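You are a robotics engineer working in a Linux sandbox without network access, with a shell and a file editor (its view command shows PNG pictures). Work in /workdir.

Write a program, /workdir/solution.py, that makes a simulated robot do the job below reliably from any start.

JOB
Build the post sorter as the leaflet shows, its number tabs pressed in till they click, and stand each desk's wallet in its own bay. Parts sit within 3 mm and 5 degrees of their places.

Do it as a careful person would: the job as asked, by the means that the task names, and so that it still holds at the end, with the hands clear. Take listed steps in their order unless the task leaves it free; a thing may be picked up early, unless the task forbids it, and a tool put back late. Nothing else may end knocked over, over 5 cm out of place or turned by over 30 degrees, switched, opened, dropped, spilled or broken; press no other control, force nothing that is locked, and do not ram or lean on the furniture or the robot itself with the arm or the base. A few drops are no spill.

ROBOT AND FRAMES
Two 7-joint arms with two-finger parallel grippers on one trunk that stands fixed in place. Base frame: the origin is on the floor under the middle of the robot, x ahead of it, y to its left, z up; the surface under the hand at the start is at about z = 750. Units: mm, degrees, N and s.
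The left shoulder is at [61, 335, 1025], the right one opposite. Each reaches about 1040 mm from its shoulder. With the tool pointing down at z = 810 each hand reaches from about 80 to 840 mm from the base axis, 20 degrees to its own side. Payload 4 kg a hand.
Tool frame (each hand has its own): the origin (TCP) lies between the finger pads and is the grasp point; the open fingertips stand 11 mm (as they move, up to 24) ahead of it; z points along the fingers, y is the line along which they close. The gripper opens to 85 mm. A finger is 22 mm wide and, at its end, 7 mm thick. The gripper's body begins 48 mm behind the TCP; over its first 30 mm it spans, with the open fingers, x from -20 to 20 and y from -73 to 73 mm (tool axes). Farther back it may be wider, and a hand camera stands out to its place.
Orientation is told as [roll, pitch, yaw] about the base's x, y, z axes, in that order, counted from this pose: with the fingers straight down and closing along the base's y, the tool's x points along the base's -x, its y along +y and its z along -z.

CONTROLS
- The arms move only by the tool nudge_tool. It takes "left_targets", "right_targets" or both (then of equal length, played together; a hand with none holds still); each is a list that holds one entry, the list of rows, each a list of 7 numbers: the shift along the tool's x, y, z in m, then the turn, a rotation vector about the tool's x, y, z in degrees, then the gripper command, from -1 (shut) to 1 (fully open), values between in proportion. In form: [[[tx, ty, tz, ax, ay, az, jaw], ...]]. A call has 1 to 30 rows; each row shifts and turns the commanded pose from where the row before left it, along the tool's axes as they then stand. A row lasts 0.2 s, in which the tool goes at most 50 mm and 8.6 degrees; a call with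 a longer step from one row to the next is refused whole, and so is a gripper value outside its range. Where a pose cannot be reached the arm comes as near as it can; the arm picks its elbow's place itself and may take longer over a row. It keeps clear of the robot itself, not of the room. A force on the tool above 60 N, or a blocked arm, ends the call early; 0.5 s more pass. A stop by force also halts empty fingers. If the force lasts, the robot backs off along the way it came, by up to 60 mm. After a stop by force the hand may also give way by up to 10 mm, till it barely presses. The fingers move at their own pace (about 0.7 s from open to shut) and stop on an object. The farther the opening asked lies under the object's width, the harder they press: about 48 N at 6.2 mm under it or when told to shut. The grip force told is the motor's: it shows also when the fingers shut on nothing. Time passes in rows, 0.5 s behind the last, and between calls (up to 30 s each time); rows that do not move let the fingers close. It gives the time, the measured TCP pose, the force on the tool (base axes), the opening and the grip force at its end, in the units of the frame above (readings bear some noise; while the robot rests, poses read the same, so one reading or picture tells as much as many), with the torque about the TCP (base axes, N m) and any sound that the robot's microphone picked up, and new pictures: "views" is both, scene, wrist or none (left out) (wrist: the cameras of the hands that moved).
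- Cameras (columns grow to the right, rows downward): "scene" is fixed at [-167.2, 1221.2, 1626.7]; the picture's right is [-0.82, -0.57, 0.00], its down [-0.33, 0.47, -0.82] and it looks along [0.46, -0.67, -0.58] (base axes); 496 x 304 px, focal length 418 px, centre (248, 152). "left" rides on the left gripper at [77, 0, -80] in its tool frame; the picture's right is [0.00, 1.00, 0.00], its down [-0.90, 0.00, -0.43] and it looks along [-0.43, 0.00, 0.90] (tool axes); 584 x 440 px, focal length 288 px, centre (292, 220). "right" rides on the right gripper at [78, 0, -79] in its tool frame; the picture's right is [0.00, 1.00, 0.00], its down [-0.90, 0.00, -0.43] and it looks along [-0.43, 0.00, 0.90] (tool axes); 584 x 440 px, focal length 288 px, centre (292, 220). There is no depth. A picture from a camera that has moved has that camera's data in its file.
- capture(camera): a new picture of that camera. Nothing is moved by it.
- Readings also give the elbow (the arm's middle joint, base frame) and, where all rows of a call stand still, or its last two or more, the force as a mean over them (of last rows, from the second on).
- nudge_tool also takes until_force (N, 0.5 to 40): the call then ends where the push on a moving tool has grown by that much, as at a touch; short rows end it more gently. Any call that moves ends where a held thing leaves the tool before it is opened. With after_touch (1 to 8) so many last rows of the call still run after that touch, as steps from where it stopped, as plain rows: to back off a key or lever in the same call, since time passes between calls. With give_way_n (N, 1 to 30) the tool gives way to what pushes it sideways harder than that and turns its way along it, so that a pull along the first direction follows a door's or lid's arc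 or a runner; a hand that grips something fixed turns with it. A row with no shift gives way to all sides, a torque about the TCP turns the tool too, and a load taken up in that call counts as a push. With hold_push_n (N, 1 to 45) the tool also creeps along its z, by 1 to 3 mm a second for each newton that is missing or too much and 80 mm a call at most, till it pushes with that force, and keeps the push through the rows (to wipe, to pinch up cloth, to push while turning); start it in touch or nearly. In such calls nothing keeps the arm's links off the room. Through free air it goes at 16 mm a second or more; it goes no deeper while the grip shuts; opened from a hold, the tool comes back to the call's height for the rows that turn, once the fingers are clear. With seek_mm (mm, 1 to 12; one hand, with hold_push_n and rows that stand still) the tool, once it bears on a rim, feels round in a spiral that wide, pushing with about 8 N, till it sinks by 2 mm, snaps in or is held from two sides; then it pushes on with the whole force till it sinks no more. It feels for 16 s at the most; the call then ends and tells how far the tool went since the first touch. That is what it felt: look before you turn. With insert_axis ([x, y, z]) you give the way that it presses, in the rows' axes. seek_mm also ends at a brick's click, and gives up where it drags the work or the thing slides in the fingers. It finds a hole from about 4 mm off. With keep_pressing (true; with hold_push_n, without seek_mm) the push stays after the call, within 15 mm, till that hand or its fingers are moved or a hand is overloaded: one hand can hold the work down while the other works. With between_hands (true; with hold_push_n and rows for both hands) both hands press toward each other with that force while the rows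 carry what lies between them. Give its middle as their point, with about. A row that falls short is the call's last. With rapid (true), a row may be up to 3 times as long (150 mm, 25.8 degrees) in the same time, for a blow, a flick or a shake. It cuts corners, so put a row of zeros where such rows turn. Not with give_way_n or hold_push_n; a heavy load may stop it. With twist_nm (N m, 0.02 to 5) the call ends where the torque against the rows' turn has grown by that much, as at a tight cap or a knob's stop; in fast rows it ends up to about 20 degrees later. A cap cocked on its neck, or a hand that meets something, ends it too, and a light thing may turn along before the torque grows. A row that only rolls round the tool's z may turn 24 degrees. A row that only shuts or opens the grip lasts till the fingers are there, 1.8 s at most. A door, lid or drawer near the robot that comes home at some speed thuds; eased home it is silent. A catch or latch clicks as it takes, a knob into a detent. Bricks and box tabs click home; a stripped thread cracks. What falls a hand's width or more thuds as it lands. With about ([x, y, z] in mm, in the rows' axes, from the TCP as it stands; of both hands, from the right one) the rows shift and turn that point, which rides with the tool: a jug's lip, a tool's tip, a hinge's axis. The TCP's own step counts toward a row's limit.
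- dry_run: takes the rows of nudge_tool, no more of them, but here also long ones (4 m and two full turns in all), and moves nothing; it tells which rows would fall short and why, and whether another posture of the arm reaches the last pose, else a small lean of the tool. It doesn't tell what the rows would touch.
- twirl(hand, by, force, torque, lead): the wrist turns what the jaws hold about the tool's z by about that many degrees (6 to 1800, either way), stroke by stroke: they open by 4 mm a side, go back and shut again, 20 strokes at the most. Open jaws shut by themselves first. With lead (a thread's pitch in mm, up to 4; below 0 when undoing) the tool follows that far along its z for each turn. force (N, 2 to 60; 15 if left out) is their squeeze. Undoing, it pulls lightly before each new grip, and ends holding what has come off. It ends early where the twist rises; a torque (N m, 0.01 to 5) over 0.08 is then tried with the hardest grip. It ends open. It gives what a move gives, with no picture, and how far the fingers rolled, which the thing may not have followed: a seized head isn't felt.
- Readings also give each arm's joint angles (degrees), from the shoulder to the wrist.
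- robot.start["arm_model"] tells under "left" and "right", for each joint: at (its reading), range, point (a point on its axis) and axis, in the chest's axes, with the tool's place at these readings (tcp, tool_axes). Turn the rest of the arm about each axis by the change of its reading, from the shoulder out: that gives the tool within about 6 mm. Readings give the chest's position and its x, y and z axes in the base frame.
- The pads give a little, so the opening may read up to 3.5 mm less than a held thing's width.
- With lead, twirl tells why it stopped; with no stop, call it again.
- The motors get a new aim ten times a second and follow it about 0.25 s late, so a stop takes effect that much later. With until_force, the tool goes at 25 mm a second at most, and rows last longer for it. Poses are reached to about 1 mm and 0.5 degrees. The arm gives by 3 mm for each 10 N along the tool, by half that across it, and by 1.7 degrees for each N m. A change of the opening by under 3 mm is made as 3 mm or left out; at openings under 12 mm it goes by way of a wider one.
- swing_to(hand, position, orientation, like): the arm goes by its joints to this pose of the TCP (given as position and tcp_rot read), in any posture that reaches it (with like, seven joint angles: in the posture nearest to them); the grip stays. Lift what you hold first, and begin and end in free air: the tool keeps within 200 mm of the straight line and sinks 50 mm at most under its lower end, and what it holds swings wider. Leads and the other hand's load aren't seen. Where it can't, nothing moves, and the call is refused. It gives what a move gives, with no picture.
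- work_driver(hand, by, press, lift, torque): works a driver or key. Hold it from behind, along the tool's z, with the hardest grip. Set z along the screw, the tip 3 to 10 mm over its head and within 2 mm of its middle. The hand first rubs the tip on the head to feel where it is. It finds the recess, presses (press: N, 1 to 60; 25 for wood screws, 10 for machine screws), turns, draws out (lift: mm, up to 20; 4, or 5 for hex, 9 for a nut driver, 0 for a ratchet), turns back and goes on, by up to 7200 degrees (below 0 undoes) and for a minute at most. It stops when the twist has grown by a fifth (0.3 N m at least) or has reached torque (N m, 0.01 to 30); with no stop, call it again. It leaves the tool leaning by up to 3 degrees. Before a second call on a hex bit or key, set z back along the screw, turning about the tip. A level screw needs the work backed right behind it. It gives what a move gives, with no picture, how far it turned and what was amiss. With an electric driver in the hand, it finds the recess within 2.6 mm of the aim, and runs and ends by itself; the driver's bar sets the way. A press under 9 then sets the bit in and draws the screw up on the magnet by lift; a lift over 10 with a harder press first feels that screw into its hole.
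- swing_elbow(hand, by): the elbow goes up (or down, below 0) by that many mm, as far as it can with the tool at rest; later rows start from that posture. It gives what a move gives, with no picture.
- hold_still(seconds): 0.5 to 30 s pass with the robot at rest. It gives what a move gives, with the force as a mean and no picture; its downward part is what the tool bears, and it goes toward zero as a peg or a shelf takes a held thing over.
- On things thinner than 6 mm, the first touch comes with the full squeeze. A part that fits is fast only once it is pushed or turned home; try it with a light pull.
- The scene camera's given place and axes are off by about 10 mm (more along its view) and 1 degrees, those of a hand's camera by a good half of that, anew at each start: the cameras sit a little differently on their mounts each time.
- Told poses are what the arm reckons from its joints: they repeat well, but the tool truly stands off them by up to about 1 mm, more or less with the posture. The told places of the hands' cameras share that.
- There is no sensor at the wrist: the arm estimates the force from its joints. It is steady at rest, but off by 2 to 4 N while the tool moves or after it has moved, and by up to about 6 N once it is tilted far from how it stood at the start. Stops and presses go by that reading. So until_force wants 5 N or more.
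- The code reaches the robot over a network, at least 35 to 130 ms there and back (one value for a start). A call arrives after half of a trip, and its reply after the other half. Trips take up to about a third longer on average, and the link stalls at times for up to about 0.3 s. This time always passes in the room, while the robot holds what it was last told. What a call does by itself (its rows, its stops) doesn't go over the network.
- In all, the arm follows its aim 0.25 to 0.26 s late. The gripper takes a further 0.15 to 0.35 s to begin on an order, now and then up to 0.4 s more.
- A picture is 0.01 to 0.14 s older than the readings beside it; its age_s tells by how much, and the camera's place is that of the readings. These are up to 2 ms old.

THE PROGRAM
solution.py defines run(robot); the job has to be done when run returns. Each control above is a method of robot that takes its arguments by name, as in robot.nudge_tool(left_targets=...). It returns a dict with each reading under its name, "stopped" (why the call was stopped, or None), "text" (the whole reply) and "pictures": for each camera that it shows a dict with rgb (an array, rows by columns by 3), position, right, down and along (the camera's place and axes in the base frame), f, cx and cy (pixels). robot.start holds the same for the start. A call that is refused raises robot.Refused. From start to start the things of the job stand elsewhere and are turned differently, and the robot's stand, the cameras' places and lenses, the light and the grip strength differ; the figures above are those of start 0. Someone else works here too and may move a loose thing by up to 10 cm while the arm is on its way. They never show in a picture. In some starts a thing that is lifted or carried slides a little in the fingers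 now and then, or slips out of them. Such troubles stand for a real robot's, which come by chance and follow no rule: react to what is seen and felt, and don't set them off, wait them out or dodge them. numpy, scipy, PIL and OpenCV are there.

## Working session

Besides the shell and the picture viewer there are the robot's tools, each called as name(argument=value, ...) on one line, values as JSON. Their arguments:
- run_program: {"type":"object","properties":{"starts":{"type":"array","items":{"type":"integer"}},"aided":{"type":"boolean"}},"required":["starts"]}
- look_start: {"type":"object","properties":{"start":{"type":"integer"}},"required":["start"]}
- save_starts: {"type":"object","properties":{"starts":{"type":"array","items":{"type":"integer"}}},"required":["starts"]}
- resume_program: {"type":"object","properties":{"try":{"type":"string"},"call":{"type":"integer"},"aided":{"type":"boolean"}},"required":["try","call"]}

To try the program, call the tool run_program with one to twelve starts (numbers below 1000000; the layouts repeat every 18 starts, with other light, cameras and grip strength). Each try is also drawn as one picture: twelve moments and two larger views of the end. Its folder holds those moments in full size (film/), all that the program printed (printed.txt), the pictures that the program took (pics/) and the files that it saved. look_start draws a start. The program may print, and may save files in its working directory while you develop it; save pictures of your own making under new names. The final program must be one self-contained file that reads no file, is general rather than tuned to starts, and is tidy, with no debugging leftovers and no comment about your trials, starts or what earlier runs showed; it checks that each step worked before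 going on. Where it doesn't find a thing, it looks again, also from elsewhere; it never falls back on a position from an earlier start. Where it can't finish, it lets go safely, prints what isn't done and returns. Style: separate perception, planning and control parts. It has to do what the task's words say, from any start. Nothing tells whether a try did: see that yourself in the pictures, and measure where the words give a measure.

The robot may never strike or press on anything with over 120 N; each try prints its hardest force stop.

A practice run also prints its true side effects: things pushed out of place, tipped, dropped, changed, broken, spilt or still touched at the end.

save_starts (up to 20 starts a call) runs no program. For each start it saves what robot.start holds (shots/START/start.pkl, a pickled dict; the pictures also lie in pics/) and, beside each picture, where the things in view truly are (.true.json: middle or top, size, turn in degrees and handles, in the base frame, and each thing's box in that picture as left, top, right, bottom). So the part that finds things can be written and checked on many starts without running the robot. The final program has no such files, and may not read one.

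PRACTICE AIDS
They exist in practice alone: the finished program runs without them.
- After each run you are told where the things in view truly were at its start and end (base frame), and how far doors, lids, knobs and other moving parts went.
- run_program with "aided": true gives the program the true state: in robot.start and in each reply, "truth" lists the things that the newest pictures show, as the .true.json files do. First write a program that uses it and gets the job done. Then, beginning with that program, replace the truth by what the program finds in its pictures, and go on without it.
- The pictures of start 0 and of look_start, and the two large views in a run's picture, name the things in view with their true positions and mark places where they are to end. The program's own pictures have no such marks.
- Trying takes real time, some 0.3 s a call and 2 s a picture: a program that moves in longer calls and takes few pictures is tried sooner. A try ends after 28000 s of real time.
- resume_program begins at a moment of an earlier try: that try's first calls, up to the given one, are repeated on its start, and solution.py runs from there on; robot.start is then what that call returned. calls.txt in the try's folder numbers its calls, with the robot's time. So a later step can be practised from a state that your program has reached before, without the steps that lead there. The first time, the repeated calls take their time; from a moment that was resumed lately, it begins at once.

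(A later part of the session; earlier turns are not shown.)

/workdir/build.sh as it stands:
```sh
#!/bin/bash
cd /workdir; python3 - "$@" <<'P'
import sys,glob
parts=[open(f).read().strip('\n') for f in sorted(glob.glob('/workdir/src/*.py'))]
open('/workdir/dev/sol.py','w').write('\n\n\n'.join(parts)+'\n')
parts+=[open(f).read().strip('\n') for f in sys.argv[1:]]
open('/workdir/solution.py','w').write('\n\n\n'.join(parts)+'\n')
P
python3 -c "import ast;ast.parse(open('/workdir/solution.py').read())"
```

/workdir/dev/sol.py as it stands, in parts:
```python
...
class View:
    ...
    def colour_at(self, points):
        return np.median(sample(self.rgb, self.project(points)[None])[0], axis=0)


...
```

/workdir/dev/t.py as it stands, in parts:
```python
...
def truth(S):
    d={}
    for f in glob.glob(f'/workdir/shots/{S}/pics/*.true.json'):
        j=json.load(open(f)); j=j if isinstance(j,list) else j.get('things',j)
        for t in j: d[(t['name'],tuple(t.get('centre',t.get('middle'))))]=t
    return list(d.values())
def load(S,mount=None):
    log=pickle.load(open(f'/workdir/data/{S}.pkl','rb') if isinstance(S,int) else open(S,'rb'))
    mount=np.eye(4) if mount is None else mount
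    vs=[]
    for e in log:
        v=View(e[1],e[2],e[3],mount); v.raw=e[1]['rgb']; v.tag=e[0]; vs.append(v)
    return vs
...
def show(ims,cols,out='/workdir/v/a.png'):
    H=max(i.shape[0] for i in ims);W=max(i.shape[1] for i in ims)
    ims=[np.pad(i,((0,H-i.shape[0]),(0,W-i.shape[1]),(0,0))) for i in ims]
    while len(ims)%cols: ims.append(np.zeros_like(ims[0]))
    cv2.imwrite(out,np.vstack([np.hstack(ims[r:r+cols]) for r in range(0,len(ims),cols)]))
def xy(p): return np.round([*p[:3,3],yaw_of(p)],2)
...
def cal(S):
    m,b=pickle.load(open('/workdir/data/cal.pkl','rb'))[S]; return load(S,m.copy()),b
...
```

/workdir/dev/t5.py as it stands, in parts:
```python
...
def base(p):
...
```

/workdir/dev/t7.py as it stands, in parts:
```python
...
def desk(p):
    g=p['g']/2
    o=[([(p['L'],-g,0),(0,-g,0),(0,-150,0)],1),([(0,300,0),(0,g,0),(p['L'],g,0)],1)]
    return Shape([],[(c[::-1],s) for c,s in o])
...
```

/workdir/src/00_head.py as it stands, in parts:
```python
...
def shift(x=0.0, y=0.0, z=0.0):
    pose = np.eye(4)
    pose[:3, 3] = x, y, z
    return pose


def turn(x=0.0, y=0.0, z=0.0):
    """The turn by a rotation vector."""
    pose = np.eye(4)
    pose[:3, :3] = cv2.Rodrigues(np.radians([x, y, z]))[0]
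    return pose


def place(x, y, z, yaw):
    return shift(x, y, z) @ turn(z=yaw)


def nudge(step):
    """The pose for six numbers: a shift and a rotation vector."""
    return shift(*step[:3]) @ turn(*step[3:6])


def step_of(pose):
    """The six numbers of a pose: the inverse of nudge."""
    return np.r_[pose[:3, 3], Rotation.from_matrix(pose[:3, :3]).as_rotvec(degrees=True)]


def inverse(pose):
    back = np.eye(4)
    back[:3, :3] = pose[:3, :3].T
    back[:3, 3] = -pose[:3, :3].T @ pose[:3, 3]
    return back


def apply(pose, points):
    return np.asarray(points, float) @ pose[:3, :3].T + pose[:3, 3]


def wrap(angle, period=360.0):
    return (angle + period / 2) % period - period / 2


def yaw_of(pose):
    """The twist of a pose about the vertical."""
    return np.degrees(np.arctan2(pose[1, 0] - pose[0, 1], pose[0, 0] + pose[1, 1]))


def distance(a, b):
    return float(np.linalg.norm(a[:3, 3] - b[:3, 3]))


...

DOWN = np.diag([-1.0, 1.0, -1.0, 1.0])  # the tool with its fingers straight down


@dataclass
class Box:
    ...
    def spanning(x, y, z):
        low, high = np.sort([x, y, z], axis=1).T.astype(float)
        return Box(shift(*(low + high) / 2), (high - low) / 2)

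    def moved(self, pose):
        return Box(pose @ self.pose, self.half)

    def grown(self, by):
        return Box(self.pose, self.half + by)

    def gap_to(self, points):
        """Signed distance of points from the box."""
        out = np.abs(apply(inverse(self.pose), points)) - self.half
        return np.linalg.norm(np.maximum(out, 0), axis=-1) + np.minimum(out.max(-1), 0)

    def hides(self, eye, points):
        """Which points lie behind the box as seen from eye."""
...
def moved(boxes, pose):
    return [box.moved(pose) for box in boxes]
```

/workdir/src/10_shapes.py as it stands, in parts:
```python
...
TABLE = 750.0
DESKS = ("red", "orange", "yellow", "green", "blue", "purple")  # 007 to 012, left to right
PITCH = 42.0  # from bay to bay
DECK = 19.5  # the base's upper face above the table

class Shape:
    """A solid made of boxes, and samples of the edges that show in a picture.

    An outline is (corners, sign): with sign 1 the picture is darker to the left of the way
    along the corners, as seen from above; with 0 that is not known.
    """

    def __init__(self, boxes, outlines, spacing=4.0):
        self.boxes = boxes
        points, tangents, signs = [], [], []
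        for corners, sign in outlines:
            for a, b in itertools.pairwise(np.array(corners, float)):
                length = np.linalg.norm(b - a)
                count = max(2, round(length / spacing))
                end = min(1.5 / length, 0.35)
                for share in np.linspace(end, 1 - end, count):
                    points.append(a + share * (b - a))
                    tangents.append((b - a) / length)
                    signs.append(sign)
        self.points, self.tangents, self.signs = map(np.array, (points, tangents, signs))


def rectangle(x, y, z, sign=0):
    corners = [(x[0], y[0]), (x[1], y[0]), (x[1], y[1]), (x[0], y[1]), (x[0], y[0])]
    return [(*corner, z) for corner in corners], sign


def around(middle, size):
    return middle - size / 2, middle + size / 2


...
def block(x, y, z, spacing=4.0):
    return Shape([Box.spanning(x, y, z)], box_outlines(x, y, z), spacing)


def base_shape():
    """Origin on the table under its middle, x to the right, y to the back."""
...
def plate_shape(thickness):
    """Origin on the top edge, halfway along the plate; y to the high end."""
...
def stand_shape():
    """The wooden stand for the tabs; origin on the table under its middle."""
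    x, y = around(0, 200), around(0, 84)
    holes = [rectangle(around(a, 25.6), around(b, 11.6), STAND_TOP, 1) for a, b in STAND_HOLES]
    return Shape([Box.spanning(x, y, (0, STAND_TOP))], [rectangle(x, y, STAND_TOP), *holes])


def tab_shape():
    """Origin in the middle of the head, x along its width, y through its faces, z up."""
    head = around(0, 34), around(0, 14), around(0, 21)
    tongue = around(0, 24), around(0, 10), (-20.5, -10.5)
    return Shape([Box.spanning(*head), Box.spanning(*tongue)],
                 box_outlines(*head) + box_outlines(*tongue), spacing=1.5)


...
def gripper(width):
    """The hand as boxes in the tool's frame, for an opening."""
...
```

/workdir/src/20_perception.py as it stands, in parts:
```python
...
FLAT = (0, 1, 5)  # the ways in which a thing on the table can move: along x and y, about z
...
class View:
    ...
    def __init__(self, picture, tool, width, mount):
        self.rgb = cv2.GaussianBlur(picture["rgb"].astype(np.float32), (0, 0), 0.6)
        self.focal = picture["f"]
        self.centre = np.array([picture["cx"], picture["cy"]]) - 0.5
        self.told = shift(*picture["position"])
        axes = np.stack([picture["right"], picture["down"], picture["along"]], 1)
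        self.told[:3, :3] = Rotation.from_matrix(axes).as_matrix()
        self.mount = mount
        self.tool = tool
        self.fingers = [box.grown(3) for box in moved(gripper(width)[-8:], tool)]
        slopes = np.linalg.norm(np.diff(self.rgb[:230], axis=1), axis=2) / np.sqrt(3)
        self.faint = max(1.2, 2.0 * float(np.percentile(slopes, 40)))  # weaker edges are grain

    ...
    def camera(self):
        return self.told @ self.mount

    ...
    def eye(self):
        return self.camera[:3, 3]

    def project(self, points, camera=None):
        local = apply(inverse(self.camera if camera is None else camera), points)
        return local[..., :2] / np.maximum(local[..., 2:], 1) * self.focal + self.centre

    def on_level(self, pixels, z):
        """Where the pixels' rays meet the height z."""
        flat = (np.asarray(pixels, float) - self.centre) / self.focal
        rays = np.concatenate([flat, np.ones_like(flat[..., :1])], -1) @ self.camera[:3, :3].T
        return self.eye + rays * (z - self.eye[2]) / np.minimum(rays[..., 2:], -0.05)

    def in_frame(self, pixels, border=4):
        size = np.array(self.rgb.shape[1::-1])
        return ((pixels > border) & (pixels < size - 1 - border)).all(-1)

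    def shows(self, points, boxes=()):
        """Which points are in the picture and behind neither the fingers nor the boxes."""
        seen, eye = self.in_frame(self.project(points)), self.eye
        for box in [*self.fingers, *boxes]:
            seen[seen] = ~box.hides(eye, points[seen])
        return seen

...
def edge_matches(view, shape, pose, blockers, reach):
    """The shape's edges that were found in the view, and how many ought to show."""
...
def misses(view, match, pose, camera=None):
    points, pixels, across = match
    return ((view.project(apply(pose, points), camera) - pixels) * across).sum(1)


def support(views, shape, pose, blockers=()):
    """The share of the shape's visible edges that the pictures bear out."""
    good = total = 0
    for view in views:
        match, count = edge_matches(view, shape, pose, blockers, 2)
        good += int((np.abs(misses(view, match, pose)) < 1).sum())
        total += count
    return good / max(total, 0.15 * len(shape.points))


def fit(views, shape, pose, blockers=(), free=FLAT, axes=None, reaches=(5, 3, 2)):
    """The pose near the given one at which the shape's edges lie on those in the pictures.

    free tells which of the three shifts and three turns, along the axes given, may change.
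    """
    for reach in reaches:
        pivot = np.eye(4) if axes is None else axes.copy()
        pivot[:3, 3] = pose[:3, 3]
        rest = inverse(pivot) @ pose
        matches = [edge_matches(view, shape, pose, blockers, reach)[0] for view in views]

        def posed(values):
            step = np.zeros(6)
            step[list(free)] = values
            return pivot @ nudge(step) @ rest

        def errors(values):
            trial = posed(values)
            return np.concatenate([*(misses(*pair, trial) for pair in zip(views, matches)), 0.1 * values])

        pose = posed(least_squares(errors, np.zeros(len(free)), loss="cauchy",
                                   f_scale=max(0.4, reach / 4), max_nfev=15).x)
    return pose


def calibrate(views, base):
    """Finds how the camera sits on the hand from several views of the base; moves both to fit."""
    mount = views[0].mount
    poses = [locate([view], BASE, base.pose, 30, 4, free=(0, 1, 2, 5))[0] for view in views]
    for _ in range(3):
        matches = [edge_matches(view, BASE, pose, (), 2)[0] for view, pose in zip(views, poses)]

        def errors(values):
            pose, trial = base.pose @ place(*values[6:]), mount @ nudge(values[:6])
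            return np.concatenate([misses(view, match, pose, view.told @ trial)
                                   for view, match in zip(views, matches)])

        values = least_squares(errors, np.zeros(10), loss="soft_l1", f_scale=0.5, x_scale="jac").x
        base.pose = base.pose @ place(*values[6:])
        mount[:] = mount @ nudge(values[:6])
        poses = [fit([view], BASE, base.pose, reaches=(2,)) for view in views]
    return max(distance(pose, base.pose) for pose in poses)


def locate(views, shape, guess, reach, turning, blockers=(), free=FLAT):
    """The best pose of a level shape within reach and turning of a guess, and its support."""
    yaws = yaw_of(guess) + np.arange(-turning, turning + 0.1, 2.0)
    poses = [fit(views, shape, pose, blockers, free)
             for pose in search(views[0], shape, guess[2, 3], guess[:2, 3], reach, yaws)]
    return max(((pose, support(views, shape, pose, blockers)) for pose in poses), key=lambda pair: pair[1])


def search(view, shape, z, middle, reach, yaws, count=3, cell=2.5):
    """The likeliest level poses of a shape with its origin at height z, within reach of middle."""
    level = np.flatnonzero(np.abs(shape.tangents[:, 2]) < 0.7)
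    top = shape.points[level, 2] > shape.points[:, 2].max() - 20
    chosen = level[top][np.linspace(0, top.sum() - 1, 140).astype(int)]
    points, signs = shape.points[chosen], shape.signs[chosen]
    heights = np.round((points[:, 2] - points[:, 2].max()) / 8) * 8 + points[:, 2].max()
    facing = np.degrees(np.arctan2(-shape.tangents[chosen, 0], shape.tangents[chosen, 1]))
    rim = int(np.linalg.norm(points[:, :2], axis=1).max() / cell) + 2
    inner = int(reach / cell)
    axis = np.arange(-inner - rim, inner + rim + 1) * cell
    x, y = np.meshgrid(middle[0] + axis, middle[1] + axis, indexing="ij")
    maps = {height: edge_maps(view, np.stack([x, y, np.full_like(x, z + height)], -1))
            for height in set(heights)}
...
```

View /workdir/v/a.png

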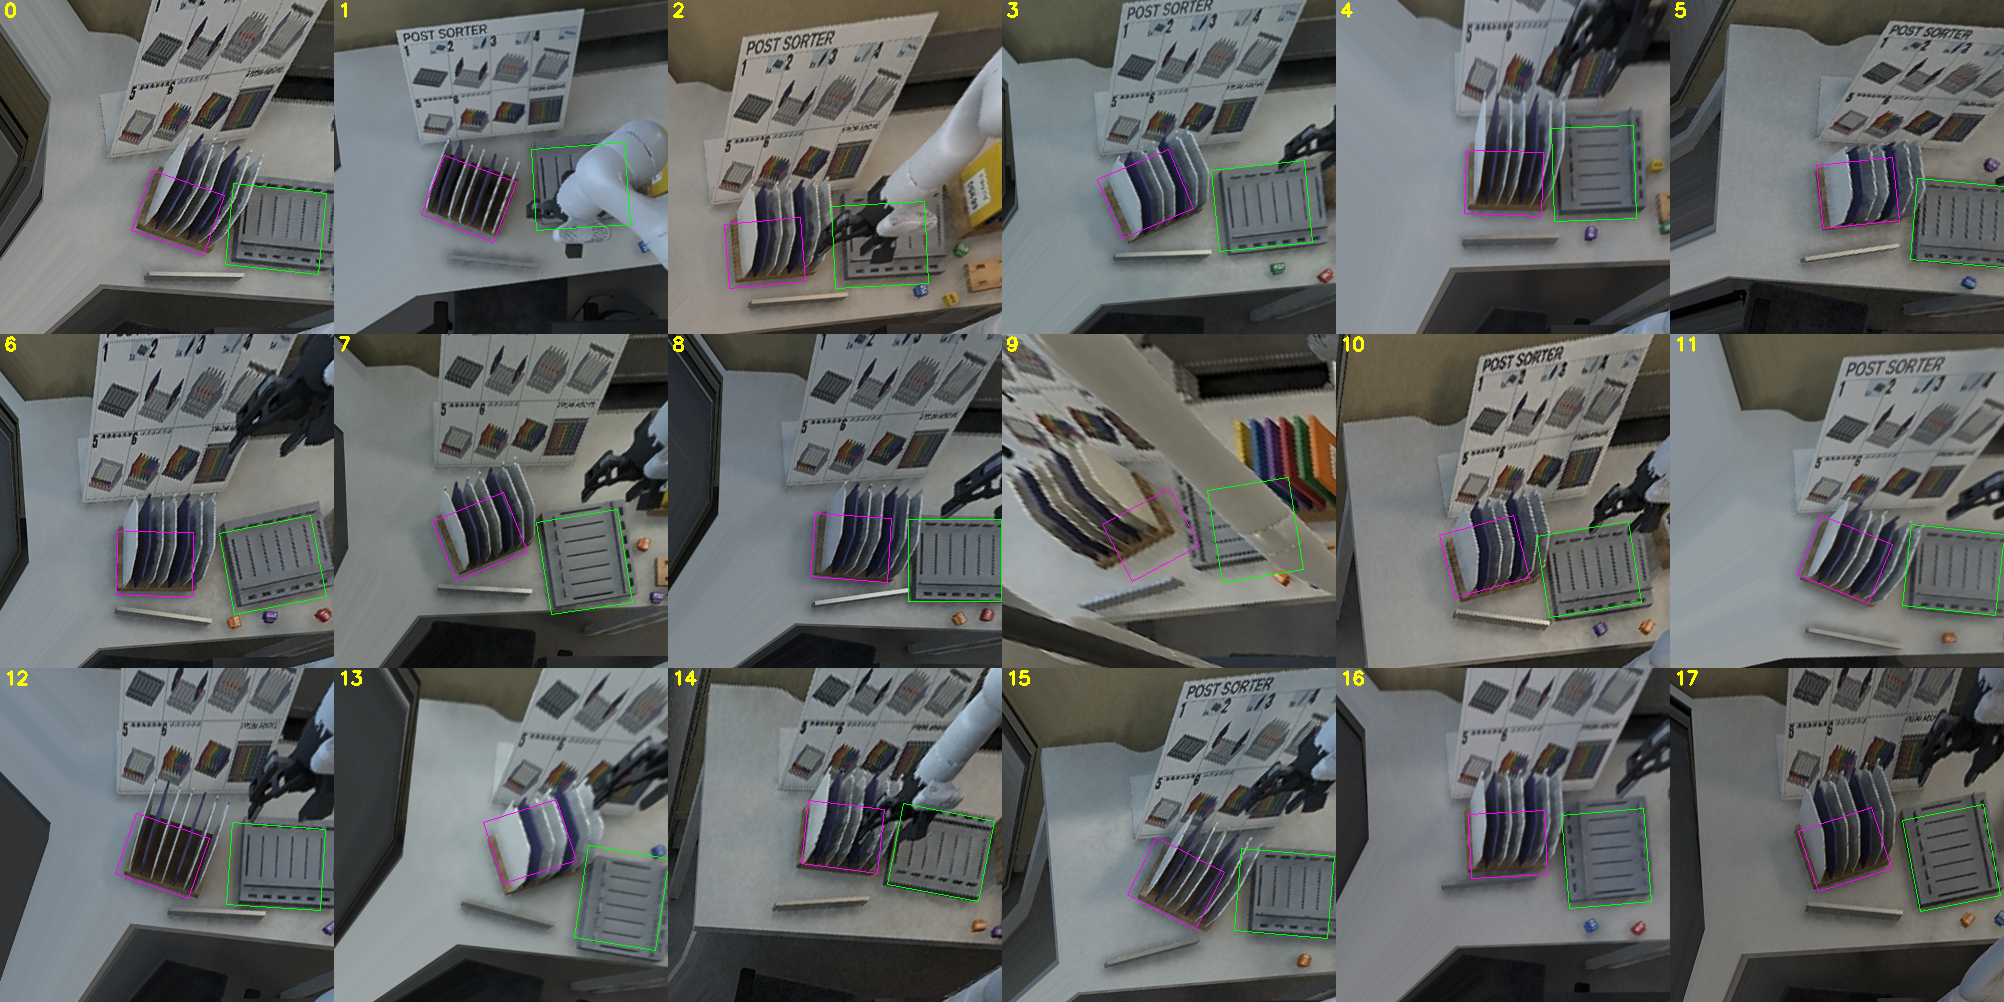

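```bash
cd /workdir
python3 - <<'E'
s=open('src/10_shapes.py').read()
a=s.index('class Shape'); b=s.index('def rectangle')
s=s[:a]+'''class Shape:
    """A solid made of boxes, and samples of the edges that show in a picture.

    An outline is (corners, sign): with sign 1 the picture is darker to the left of the way
    along the corners, as seen from above; with 0 that is not known.
    """

    def __init__(self, boxes, outlines, spacing=4.0):
        self.boxes, self.outlines = boxes, outlines
        points, tangents, signs = [], [], []
        for corners, sign in outlines:
            for a, b in itertools.pairwise(np.array(corners, float)):
                length = np.linalg.norm(b - a)
                end = min(1.5 / length, 0.35)
                for share in np.linspace(end, 1 - end, max(3, round(length / spacing))):
                    points.append(a + share * (b - a))
                    tangents.append((b - a) / length)
                    signs.append(sign)
        self.points, self.tangents, self.signs = map(np.array, (points, tangents, signs))

    @staticmethod
    def joined(parts):
        """One shape from pairs of a shape and its pose."""
        boxes = [box for shape, pose in parts for box in moved(shape.boxes, pose)]
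        return Shape(boxes, [(apply(pose, corners), sign)
                             for shape, pose in parts for corners, sign in shape.outlines])


'''+s[b:]
a=s.index('def tab_shape')
s=s[:a]+'''def desk_shape():
    """The desk's front right corner: x to the back along the gap to the next desk."""
    edges = [([(0, -150, 0), (0, -4, 0), (140, -4, 0)], 1), ([(140, 4, 0), (0, 4, 0), (0, 200, 0)], 1)]
    return Shape([Box.spanning((148, 800), (-6, 6), (0, 200))], edges)  # the box is the partition


def tab_shape():
    """Origin in the middle of the head, x along its width, y through its faces, z up."""
    head = Box.spanning(around(0, 34), around(0, 14), around(0, 21))
    tongue = Box.spanning(around(0, 23.6), around(0, 9.6), (-20.5, 0))
    return Shape([head, tongue], [])


STAND_TOP = 13.0
STAND_HOLES = [(x, y) for x in (-66, 0, 66) for y in (-24, 24)]
BASE, STAND, DESK, TAB = base_shape(), stand_shape(), desk_shape(), tab_shape()
DIVIDER, END_WALL = plate_shape(4), plate_shape(6)
RAIL = block(around(0, 276), around(0, 12), (-26, 0))  # origin in the middle of the top face
WALLET = block(around(0, 14), around(0, 161.5), (-114, 0))  # likewise
PLATE_RACK = block(around(0, 230), around(-6, 180), (0, 17.7))
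WALLET_RACK = block(around(0, 236), around(0, 184), (0, 30))
PLATE_SEATS = [shift(33 * k, 0, 113) for k in range(-3, 4)]  # in their rack
WALLET_SEATS = [shift(38 * k, 0, 118) for k in np.arange(6) - 2.5]

SLOTS = [shift(PITCH * k, 21, 113) for k in range(-3, 4)]  # on the base, from left to right
RAIL_PLACE = shift(0, 104.4, 123)
SOCKETS = {desk: shift(PITCH * (k - 2.5), -108, DECK + 10.5) for k, desk in enumerate(DESKS)}
BAYS = {desk: shift(PITCH * (k - 2.5), 7, DECK + 114) for k, desk in enumerate(DESKS)}


def fingertip(width):
    """How far the fingertips stand ahead of the tool's origin at an opening."""
    return float(np.interp(width, (0, 20, 45, 65, 85), (24.3, 24, 22, 18, 11)))


def fingers(width):
    """The fingers and their links as boxes in the tool's frame, for an opening."""
    half, tip = width / 2, fingertip(width)
    knuckle = np.interp(width, (0, 45, 85), (63, 69, 75))
    boxes = []
    for side in (-1, 1):
        for x, y, z in ((11, (half, half + 6.5), (tip - 7, tip)),
                        (11, (half, half + 13), (tip - 38, tip - 7)),
                        (13.5, (half, min(half + 34, knuckle)), (tip - 58, tip - 38)),
                        (13.5, (half, min(half + 50, knuckle)), (tip - 72, tip - 58)),
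                        (13.5, (half, knuckle), (-90, tip - 72)),
                        (20, (half / 2, half + 24), (-90, tip - 50))):
            boxes.append(Box.spanning((-x, x), (side * y[0], side * y[1]), z))
    return boxes


PALM = [Box.spanning((-38, 38), (-45, 45), (-140, -85)),
        Box.spanning((-57, 98), (-20, 20), (-120, -85)),  # with the camera
        Box.spanning((-46, 80), (-46, 46), (-170, -140)),
        Box.spanning((-46, 46), (-46, 46), (-350, -170))]  # the wrist


@dataclass(eq=False)
class Thing:
    name: str
    shape: Shape
    pose: np.ndarray

    @property
    def boxes(self):
        return moved(self.shape.boxes, self.pose)
'''
open('src/10_shapes.py','w').write(s)

s=open('src/20_perception.py').read()
s=s.replace("[box.grown(3) for box in moved(gripper(width)[-8:], tool)]","[box.grown(1.5) for box in moved(fingers(width), tool)]")
a=s.index('def calibrate('); b=s.index('def locate(')
s=s[:a]+'''def calibrate(views, base):
    """Finds how the camera sits on the hand from several views of the base, and moves both to fit.

    Returns the views that bore the result out.
    """
    mount = views[0].mount
    found = [(view, *locate([view], BASE, base.pose, 30, 4, free=(0, 1, 2, 5))) for view in views]
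    for _ in range(4):
        used = [(view, edge_matches(view, BASE, pose, (), 2)[0])
                for view, pose, share in found if share > 0.8]

        def errors(values):
            pose, trial = base.pose @ place(*values[6:]), mount @ nudge(values[:6])
            usual = np.r_[step_of(trial) / (2, 2, 2, 0.2, 0.2, 0.2), 5 * (pose[2, 3] - TABLE)]
            return np.concatenate([usual, *(misses(view, match, pose, view.told @ trial)
                                            for view, match in used)])

        values = least_squares(errors, np.zeros(10), loss="soft_l1", f_scale=0.5, x_scale="jac").x
        base.pose = base.pose @ place(*values[6:])
        mount[:] = mount @ nudge(values[:6])
        poses = [fit([view], BASE, base.pose) for view in views]
        found = [(view, pose, support([view], BASE, pose)) for view, pose in zip(views, poses)]
    return [view for view, pose, share in found if share > 0.8 and distance(pose, base.pose) < 2]


'''+s[b:]
a=s.index('    level = np.flatnonzero'); b=s.index('    points, signs = shape.points[chosen]')
s=s[:a]+'''    usable = np.abs(shape.tangents[:, 2]) < 0.7
    for box in shape.boxes:
        usable &= box.gap_to(shape.points + (0, 0, 1)) > 0.3
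    crosswise = np.abs(shape.tangents[:, 0]) > 0.7
    groups = np.flatnonzero(usable & crosswise), np.flatnonzero(usable & ~crosswise)
    chosen = np.concatenate([group[np.linspace(0, len(group) - 1, min(80, 3 * len(group))).astype(int)]
                             for group in groups])
'''+s[b:]
s+='''

def discover(views, shape, z, turning, blockers=(), allowed=lambda pose: True, free=FLAT):
    """Searches all that the views show for a level shape: its best pose and support.

    turning is half of the range of yaws in which the shape looks different.
    """
    best = None, 0.0
    for view in views:
        middle = view.on_level(view.centre * (1, 0.65), z)[:2]
        reach = 0.65 * (view.eye[2] - z)
        for pose in search(view, shape, z, middle, reach, np.arange(-turning, turning, 2.0), count=4):
            pose = fit([view], shape, pose, blockers, free)
            if allowed(pose):
                share = support([view], shape, pose, blockers, least=0.45)
                if share > best[1]:
                    best = pose, share
    return best
'''
s=s.replace('def support(views, shape, pose, blockers=()):','def support(views, shape, pose, blockers=(), least=0.15):').replace('max(total, 0.15 * len','max(total, least * len')
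s=s.replace('''    """The share of the shape's visible edges that the pictures bear out."""''','''    """The share of the shape's visible edges that the pictures bear out.

    It drops where less than the share least of all its edges can be seen.
    """''')
open('src/20_perception.py','w').write(s)
E
cat > src/22_tabs.py <<'E'
# ======================================================================================
# Perception: colours, and tabs matched to their outlines
# ======================================================================================

PAINTS = {"red": (4, 0.66), "orange": (23, 0.75), "yellow": (44, 0.74), "green": (127, 0.41),
          "blue": (217, 0.6), "purple": (274, 0.45), "navy": (237, 0.42), "wood": (32, 0.45),
          "grey": (0, 0.0)}  # hue and saturation, where the base counts as grey

# The ways in which a tab can rest: its turn, the height of its origin, the range of distinct yaws.
RESTS = {"lying": (turn(x=90), 7.0, 360), "upright": (np.eye(4), 20.5, 180),
         "on its side": (turn(y=90), 17.0, 360), "on its head": (turn(x=180), 10.5, 180)}


def paint_distances(rgb, grey):
    """How far the colours in an array lie from each of the paints."""
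    hsv = cv2.cvtColor(np.float32((rgb + 1) / grey).reshape(1, -1, 3), cv2.COLOR_RGB2HSV)
    tints = (hsv[..., 1] * np.exp(1j * np.radians(hsv[..., 0]))).reshape(rgb.shape[:-1])
    return {name: np.abs(tints - saturation * np.exp(1j * np.radians(hue)))
            for name, (hue, saturation) in PAINTS.items()}


def paint_of(rgb, grey, names):
    distances = paint_distances(rgb, grey)
    return min(names, key=distances.get)


def paint_map(view, name, grey):
    """How surely each pixel shows that paint, from 0 to 1; print on it counts as paint."""
    distances = paint_distances(view.rgb, grey)
    lead = np.min([d for other, d in distances.items() if other != name], axis=0) - distances[name]
    sure = np.clip(0.5 + lead / 0.25, 0, 1) * np.clip(view.rgb.max(2) / (0.1 * grey.mean()) - 1, 0, 1)
    solid = ndimage.binary_fill_holes(ndimage.binary_closing(sure > 0.35, iterations=2))
    return np.maximum(sure, ndimage.binary_erosion(solid))


def covered(view, pixels, boxes):
    """At which pixels one of the boxes shows."""
    ends, hit = view.on_level(pixels, TABLE - 50), np.zeros(len(pixels), bool)
    for box in boxes:
        hit[~hit] = box.hides(view.eye, ends[~hit])
    return hit


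def coloured_patches(view, paint, blockers):
    """The middle pixels of the patches of paint that are about as large as a tab."""
    rows, columns = np.nonzero(paint > 0.5)
    free = ~covered(view, np.c_[columns, rows], [*view.fingers, *(box.grown(3) for box in blockers)])
    mask = np.zeros(paint.shape, np.uint8)
    mask[rows[free], columns[free]] = 1
    _, _, stats, middles = cv2.connectedComponentsWithStats(ndimage.binary_opening(mask).astype(np.uint8))
    depths = (view.on_level(middles, TABLE + 15) - view.eye) @ view.camera[:3, 2]
    areas = stats[:, cv2.CC_STAT_AREA] * (depths / view.focal) ** 2
    return middles[1:][(areas[1:] > 150) & (areas[1:] < 2200)]


class Patch:
    """The part of a paint map round a point, to which a tab's outline can be matched."""

    def __init__(self, view, paint, point, blockers):
        self.view = view
        radius = 34 * view.focal / np.linalg.norm(point - view.eye)
        steps = np.arange(-int(radius), radius, 1 + radius // 45)
        offsets = np.stack(np.meshgrid(steps, steps), -1).reshape(-1, 2)
        pixels = np.round(view.project(point)) + offsets[np.hypot(*offsets.T) < radius]
        pixels = pixels[view.in_frame(pixels, 0)]
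        self.pixels = pixels[~covered(view, pixels, [*view.fingers, *blockers])]
        self.paint = paint[self.pixels[:, 1].astype(int), self.pixels[:, 0].astype(int)]

    def outline(self, pose):
        """How much of each pixel a tab with that pose would cover."""
        outside = []
        for box in TAB.boxes:
            corners = self.view.project(apply(pose @ box.pose, box.half * CORNERS))
            hull = corners[cv2.convexHull(corners.astype(np.float32), returnPoints=False)[:, 0]]
            sides = np.roll(hull, -1, axis=0) - hull
            normals = sides[:, ::-1] * (1, -1) / (np.linalg.norm(sides, axis=1, keepdims=True) + 1e-9)
            outside.append((self.pixels @ normals.T - (hull * normals).sum(1)).max(1))
        return 0.5 - 0.5 * np.tanh(np.minimum(*outside) + 0.2)

    def overlap(self, pose):
        outline = self.outline(pose)
        return np.minimum(outline, self.paint).sum() / max(np.maximum(outline, self.paint).sum(), 50)


def fit_outline(patches, pose, free=FLAT, axes=None):
    """The tab's pose near the given one that best covers the paint, and how well it does."""
    posed = variations(pose, free, axes)

    def errors(values):
        trial = posed(values)
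        return np.concatenate([*(patch.outline(trial) - patch.paint for patch in patches), 0.02 * values])

    pose = posed(least_squares(errors, np.zeros(len(free)), max_nfev=20, ftol=1e-4).x)
    return pose, float(np.mean([patch.overlap(pose) for patch in patches]))


def resting_tab(patches, floor):
    """The likeliest pose of a tab that rests at the height floor, and how well it covers the paint."""
    first, results = patches[0], []
    middle = np.average(first.pixels, axis=0, weights=first.paint + 1e-9)
    for rest, (turned, height, span) in RESTS.items():
        guesses = []
        for yaw in range(0, span, 15):
            pose = place(*first.view.on_level(middle, floor + height), yaw) @ turned
            drawn = np.average(first.pixels, axis=0, weights=first.outline(pose) + 1e-9)
            pose[:3, 3] = first.view.on_level(2 * middle - drawn, floor + height)
            guesses.append((sum(patch.overlap(pose) for patch in patches), yaw, pose))
        for _, _, pose in sorted(guesses, reverse=True)[:3 if rest == "lying" else 1]:
            pose, overlap = fit_outline(patches, pose)
            results.append((overlap - (0 if rest in ("lying", "upright") else 0.04), overlap, pose))
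    _, overlap, pose = max(results, key=lambda result: result[0])
    return pose, overlap
E
python3 - <<'E'
s=open('/workdir/src/20_perception.py').read()
a=s.index('def fit(views'); b=s.index('def calibrate(')
s=s[:a]+'''def variations(pose, free, axes=None):
    """A function from values to poses near pose.

    free tells which of the three shifts and three turns, along the axes given, the values are.
    """
    pivot = np.eye(4) if axes is None else axes.copy()
    pivot[:3, 3] = pose[:3, 3]
    rest = inverse(pivot) @ pose

    def posed(values):
        step = np.zeros(6)
        step[list(free)] = values
        return pivot @ nudge(step) @ rest

    return posed


def fit(views, shape, pose, blockers=(), free=FLAT, axes=None, reaches=(5, 3, 2)):
    """The pose near the given one at which the shape's edges lie on those in the pictures."""
    for reach in reaches:
        posed = variations(pose, free, axes)
        matches = [edge_matches(view, shape, pose, blockers, reach)[0] for view in views]

        def errors(values):
            trial = posed(values)
            return np.concatenate([*(misses(*pair, trial) for pair in zip(views, matches)), 0.1 * values])

        pose = posed(least_squares(errors, np.zeros(len(free)), loss="cauchy",
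                                   f_scale=max(0.4, reach / 4), max_nfev=15).x)
    return pose


'''+s[b:]
open('/workdir/src/20_perception.py','w').write(s)
s=open('/workdir/src/00_head.py').read()
s=s.replace("  # the tool with its fingers straight down\n","  # the tool with its fingers straight down\nCORNERS = np.array(list(itertools.product((-1, 1), repeat=3)))\n")
open('/workdir/src/00_head.py','w').write(s)
E
./build.sh; cd dev; cat > t10.py <<'E'
from t import *
PR=Shape.joined([(PLATE_RACK,np.eye(4))]+[(DIVIDER,s) for s in PLATE_SEATS]); WR=Shape.joined([(WALLET_RACK,np.eye(4))]+[(WALLET,s) for s in WALLET_SEATS])
def err(p,c,yaw,per=360): return f'({p[0,3]-c[0]:.1f} {p[1,3]-c[1]:.1f} {wrap(yaw_of(p)-yaw,per):.1f})'
out={};W={}
for S in range(18):
    vs=load(S); T=truth(S); t0=time.time(); sv=[vs[k] for k in(0,1,2,3,4,5)]
    p,sp=discover(sv[1:2],BASE,TABLE,180,free=(0,1,2,5)); b=Thing('b',BASE,p)
    good=calibrate([w for w in vs[:13] if w.shows(apply(p,BASE.points)).mean()>0.4],b); out[S]=(vs[0].mount,b.pose)
    t=[t for t in T if 'base' in t['name']][0]; s=f'{S} base {sp:.2f} {len(good)} {err(b.pose,t["centre"],t["yaw"])} z{b.pose[2,3]-750:.1f}'
    pr,sp=discover(sv[:2],PR,TABLE,180); pl=[t for t in T if t['size'][1]==193]; s+=f' plates {sp:.2f} {err(pr,np.mean([t["centre"] for t in pl],0),pl[0]["yaw"])}'
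    wr,sp=discover(sv[2:4],WR,TABLE,90); pl=[t for t in T if 'wallet' in t['name']]; s+=f' wallets {sp:.2f} {err(wr,np.mean([t["centre"] for t in pl],0),pl[0]["yaw"],180)}'
    bl=b.boxes+moved(PR.boxes,pr)+moved(WR.boxes,wr)
    ra,sp=discover(sv[:2],RAIL,TABLE+26,90,bl,lambda p:min(x.gap_to(apply(p,[[-130,0,-15],[0,0,-15],[130,0,-15]])).min() for x in bl)>3); t=[t for t in T if 'rail' in t['name']][0]; s+=f' rail {sp:.2f} {err(ra,t["centre"],t["yaw"],180)}'
    st,sp=discover([sv[2],sv[4]],STAND,TABLE,90,bl); s+=f' stand {sp:.2f}'
    de,sp=discover([sv[2],sv[4]],DESK,TABLE,20,bl); s+=f' desk {sp:.2f} {xy(de).round()[[0,1,3]]}'
    W[S]=dict(base=b.pose,pr=pr,wr=wr,rail=ra,stand=st,desk=de)
    print(s,round(time.time()-t0))
pickle.dump(out,open('/workdir/data/cal.pkl','wb')); pickle.dump(W,open('/workdir/data/w.pkl','wb'))
E
python3 t10.py
```

```text
0 base 0.97 12 (-0.8 -0.8 -0.0) z0.5 plates 0.94 (-0.9 -0.9 -0.0) wallets 0.88 (-0.9 -0.4 -0.3) rail 0.70 (18.5 8.0 0.5) stand 1.00 desk 1.00 [ 213. -253.   -4.] 12
1 base 0.99 11 (-0.7 0.6 0.3) z0.5 plates 0.97 (-1.1 0.4 -0.5) wallets 0.93 (-0.7 1.0 -0.4) rail 0.74 (11.1 1.2 -0.1) stand 1.00 desk 1.00 [ 373. -209.    6.] 10
2 base 0.96 12 (0.5 -0.1 -0.3) z-0.2 plates 0.53 (2.8 1.0 -178.8) wallets 0.84 (-0.5 -0.1 0.3) rail 0.95 (0.5 1.1 -0.3) stand 1.00 desk 1.00 [240. -96.   6.] 11
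3 base 0.97 12 (0.1 -0.3 -0.1) z-0.2 plates 0.88 (-0.2 -0.5 0.3) wallets 0.90 (0.2 0.2 -0.0) rail 0.97 (0.5 -0.3 0.3) stand 1.00 desk 1.00 [ 340. -215.    5.] 11
4 base 0.99 10 (0.0 1.3 0.0) z-0.2 plates 0.60 (-12.4 0.4 -178.9) wallets 0.73 (-0.4 1.1 -0.0) rail 0.96 (-0.8 0.1 0.6) stand 1.00 desk 1.00 [ 361. -255.    2.] 10
5 base 0.98 11 (-0.4 -0.1 0.3) z-0.5 plates 0.90 (-1.5 -0.0 -0.1) wallets 0.90 (0.1 -0.0 0.0) rail 0.98 (0.2 0.6 -0.1) stand 1.00 desk 1.00 [ 232. -286.   -5.] 11
6 base 0.98 12 (-1.0 0.2 0.2) z-0.5 plates 0.82 (-1.1 -1.0 -0.5) wallets 0.81 (-0.8 0.1 0.1) rail 0.85 (1.6 7.0 -0.0) stand 1.00 desk 1.00 [ 256. -259.    3.] 11
7 base 0.97 11 (-0.7 -0.1 -0.2) z-0.4 plates 0.89 (-1.0 -0.5 0.0) wallets 0.75 (-0.8 -0.6 0.4) rail 0.71 (356.4 -92.2 4.4) stand 1.00 desk 1.00 [ 324. -194.    2.] 11
8 base 0.99 12 (0.9 -0.3 -0.4) z-0.6 plates 0.61 (-9.4 1.5 178.3) wallets 0.89 (0.4 -0.5 -0.1) rail 1.00 (1.4 1.0 -0.0) stand 1.00 desk 1.00 [ 259. -289.   -1.] 11
9 base 0.98 12 (1.3 -0.4 0.0) z-0.0 plates 0.93 (1.4 0.6 -0.3) wallets 0.86 (1.1 -1.3 0.2) rail 0.98 (2.1 -0.1 0.3) stand 1.00 desk 1.00 [ 362. -198.    5.] 11
10 base 0.96 12 (-0.1 0.5 -0.2) z-0.4 plates 0.94 (-0.3 -0.0 -0.2) wallets 0.93 (-0.5 0.2 -0.2) rail 0.97 (0.7 -0.4 0.4) stand 1.00 desk 1.00 [ 289. -236.    6.] 11
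11 base 0.98 12 (1.2 -0.7 0.5) z-1.6 plates 0.92 (-0.6 1.8 0.1) wallets 0.87 (1.1 -0.8 -0.1) rail 0.69 (233.9 -169.8 -84.4) stand 1.00 desk 1.00 [ 215. -294.    1.] 11
12 base 0.98 12 (0.4 0.3 0.4) z-0.4 plates 0.95 (-0.1 0.4 0.2) wallets 0.87 (0.3 -0.3 -0.4) rail 0.75 (0.8 7.6 0.4) stand 0.95 desk 1.00 [ 268. -242.   -7.] 10
13 base 0.98 11 (-0.6 -0.1 -0.0) z-0.5 plates 0.96 (-1.6 -1.2 -0.2) wallets 0.89 (-1.1 -0.1 0.1) rail 0.98 (-0.1 -0.9 -0.5) stand 1.00 desk 1.00 [298. 180.  -6.] 10
14 base 0.98 12 (0.7 0.3 -0.3) z-0.6 plates 0.49 (-35.7 5.3 179.2) wallets 0.82 (0.3 0.4 -0.6) rail 0.70 (-0.2 0.7 0.6) stand 1.00 desk 1.00 [ 293. -241.   -4.] 10
15 base 0.99 12 (-0.4 0.5 0.3) z-0.0 plates 0.88 (-0.6 0.6 -0.3) wallets 0.87 (-0.3 0.6 -0.5) rail 0.93 (0.1 0.6 0.2) stand 1.00 desk 1.00 [ 279. -303.    4.] 10
16 base 0.96 11 (-0.9 0.5 0.3) z1.7 plates 0.62 (-13.6 -1.3 179.4) wallets 0.71 (-0.8 1.3 -0.1) rail 1.00 (-1.2 0.7 0.3) stand 1.00 desk 1.00 [ 328. -279.    2.] 10
17 base 0.95 11 (-0.2 0.5 0.3) z-0.1 plates 0.85 (-1.7 -0.0 0.2) wallets 0.77 (-0.4 0.8 0.2) rail 0.91 (-0.4 0.5 0.2) stand 1.00 desk 1.00 [ 353. -283.    3.] 11
```

```bash
cd /workdir/dev; cat > t11.py <<'E'
from t import *
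W=pickle.load(open('/workdir/data/w.pkl','rb'))
WR=Shape.joined([(WALLET_RACK,np.eye(4))]+[(WALLET,s) for s in WALLET_SEATS])
ims=[]
for S in range(18):
    vs,b=cal(S); T=truth(S); t0=time.time(); w=W[S]
    grey=vs[1].colour_at(apply(b,[[x,y,DECK] for x in (-105,-63,-21,21,63,105) for y in (-30,0,30)]))
    pl=[t for t in T if t['size'][1]==193]; c=np.mean([t['centre'] for t in pl],0); pr=place(c[0],c[1],750,pl[0]['yaw'])
    bl=moved(WR.boxes,w['wr'])+moved(PLATE_RACK.boxes,pr)+[x for s in PLATE_SEATS for x in moved(DIVIDER.boxes,pr@s)]
    stand=STAND.boxes[0].moved(w['stand']); s=f'{S}'
    for n in DESKS:
        best=None; cnt=0
        for v in vs[1:6]:
            paint=paint_map(v,n,grey)
            for px in coloured_patches(v,paint,bl):
                P=v.on_level(px,TABLE+15); floor=TABLE
                pa=[Patch(v,paint,P,bl)]
                r=[resting_tab(pa,TABLE)]
                if stand.gap_to(P)<10: r.append(resting_tab(pa,TABLE+STAND_TOP-10))
                pose,ov=max(r,key=lambda x:x[1]); cnt+=1
                if best is None or ov>best[0]: best=ov,pose,v
        if best is None: s+=f' {n} NONE'; continue
        ov,pose,v=best; s+=f' {n[:3]} {ov:.2f}/{cnt}'+('' if abs(pose[2,2])<.1 and abs(pose[2,0])<.1 else '!')
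        t=[t for t in T if t['name']==n+' number tab']
        if t: s+=f' [{(apply(pose,[0,0,-5])-t[0]["centre"])[:2].round(1)} {wrap(np.degrees(np.arctan2(pose[1,0],pose[0,0]))-t[0]["yaw"],90):.1f}]'
        u=v.project(pose[:3,3]).round().astype(int); im=cv2.resize(v.raw,None,fx=3,fy=3,interpolation=cv2.INTER_CUBIC)[...,::-1].copy()
        for bx in TAB.boxes:
            q=v.project(apply(pose@bx.pose,bx.half*CORNERS)); cv2.polylines(im,[np.int32((cv2.convexHull(q.astype('f4'))*3+1)*16)],True,(255,0,255),1,cv2.LINE_AA,4)
        im=np.pad(im,((75,75),(75,75),(0,0)))[u[1]*3:u[1]*3+150,u[0]*3:u[0]*3+150]; ims.append(im)
    print(s,round(time.time()-t0))
show(ims,12)
E
python3 t11.py
```

```text
0 red 0.91/7 [[-1.1 -1. ] 0.1] ora 0.91/8 yel 0.89/6 gre 0.91/6 blu 0.87/4 pur 0.89/5 8
1 red 0.92/5 [[-1.1  0.6] 0.9] ora 0.91/5 yel 0.91/5 gre 0.92/5 blu 0.89/5 pur 0.88/2 6
2 red 0.92/4 [[-0.7  0.5] -1.2] ora 0.89/4 yel 0.87/2! gre 0.91/5 blu 0.49/4! pur 0.89/6 5
3 red 0.89/4 [[-0.8 -0.4] -0.3] ora 0.91/2 yel 0.90/4 gre 0.90/3 blu 0.85/5 pur 0.91/4 5
4 red 0.91/5 [[-0.2  1.1] 0.3] ora 0.88/4 yel 0.86/2 gre 0.92/4 blu 0.83/4 pur 0.89/3 5
5 red 0.91/5 [[-0.4  0.2] 1.1] ora 0.90/4 yel 0.89/4 gre 0.92/4 blu 0.84/4 pur 0.86/6 6
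6 red 0.87/5 [[-0.5 -0.9] -0.4] ora 0.48/4! yel 0.88/4 gre 0.89/6 blu 0.39/1! pur 0.83/5 6
7 red 0.91/4 [[-0.3 -0.7] 0.5] ora 0.89/6 yel 0.87/4 gre 0.91/4 blu 0.86/4 pur 0.90/4 6
8 red 0.91/4 [[ 0.7 -1.7] 1.0] ora 0.88/5 yel 0.91/5 gre 0.91/5 blu 0.86/5 pur 0.89/4 6
9 red 0.91/2 ora 0.90/4 [[ 1.2 -1.3] 0.1] yel 0.91/5 gre 0.92/4 blu 0.89/5 pur 0.91/4 6
10 red 0.90/5 ora 0.87/16 [[ 0.3 -0.2] -0.4] yel 0.89/7 gre 0.91/7 blu 0.87/3 pur 0.91/7 12
11 red 0.89/5 [[ 1.4 -1.6] 0.8] ora 0.74/5 yel 0.88/4 gre 0.93/8 blu 0.82/3 pur 0.89/8 8
12 red 0.91/5 [[-0.4 -0.5] 0.5] ora 0.92/5 yel 0.94/5 gre 0.92/4 blu 0.81/5! pur 0.91/4 9
13 red 0.91/4 [[-0.4 -0.1] -0.1] ora 0.90/7 yel 0.93/5 gre 0.91/3 blu 0.85/3 pur 0.90/3 6
14 red 0.91/5 [[0.3 0.3] 0.9] ora 0.52/4! yel 0.89/3 gre 0.91/5 blu 0.52/4 pur 0.91/4 6
15 red 0.91/5 [[-0.7 -0.5] 0.4] ora 0.75/5 yel 0.89/4 gre 0.92/6 blu 0.84/5 pur 0.88/5 7
16 red 0.90/4 [[-1.3  1.2] -0.0] ora 0.91/3 yel 0.91/4 gre 0.93/5 blu 0.83/3 pur 0.95/3 5
17 red 0.91/4 [[-0.4  0.8] -1.1] ora 0.87/4 yel 0.93/5 gre 0.92/4 blu 0.84/5 pur 0.90/3 6
```

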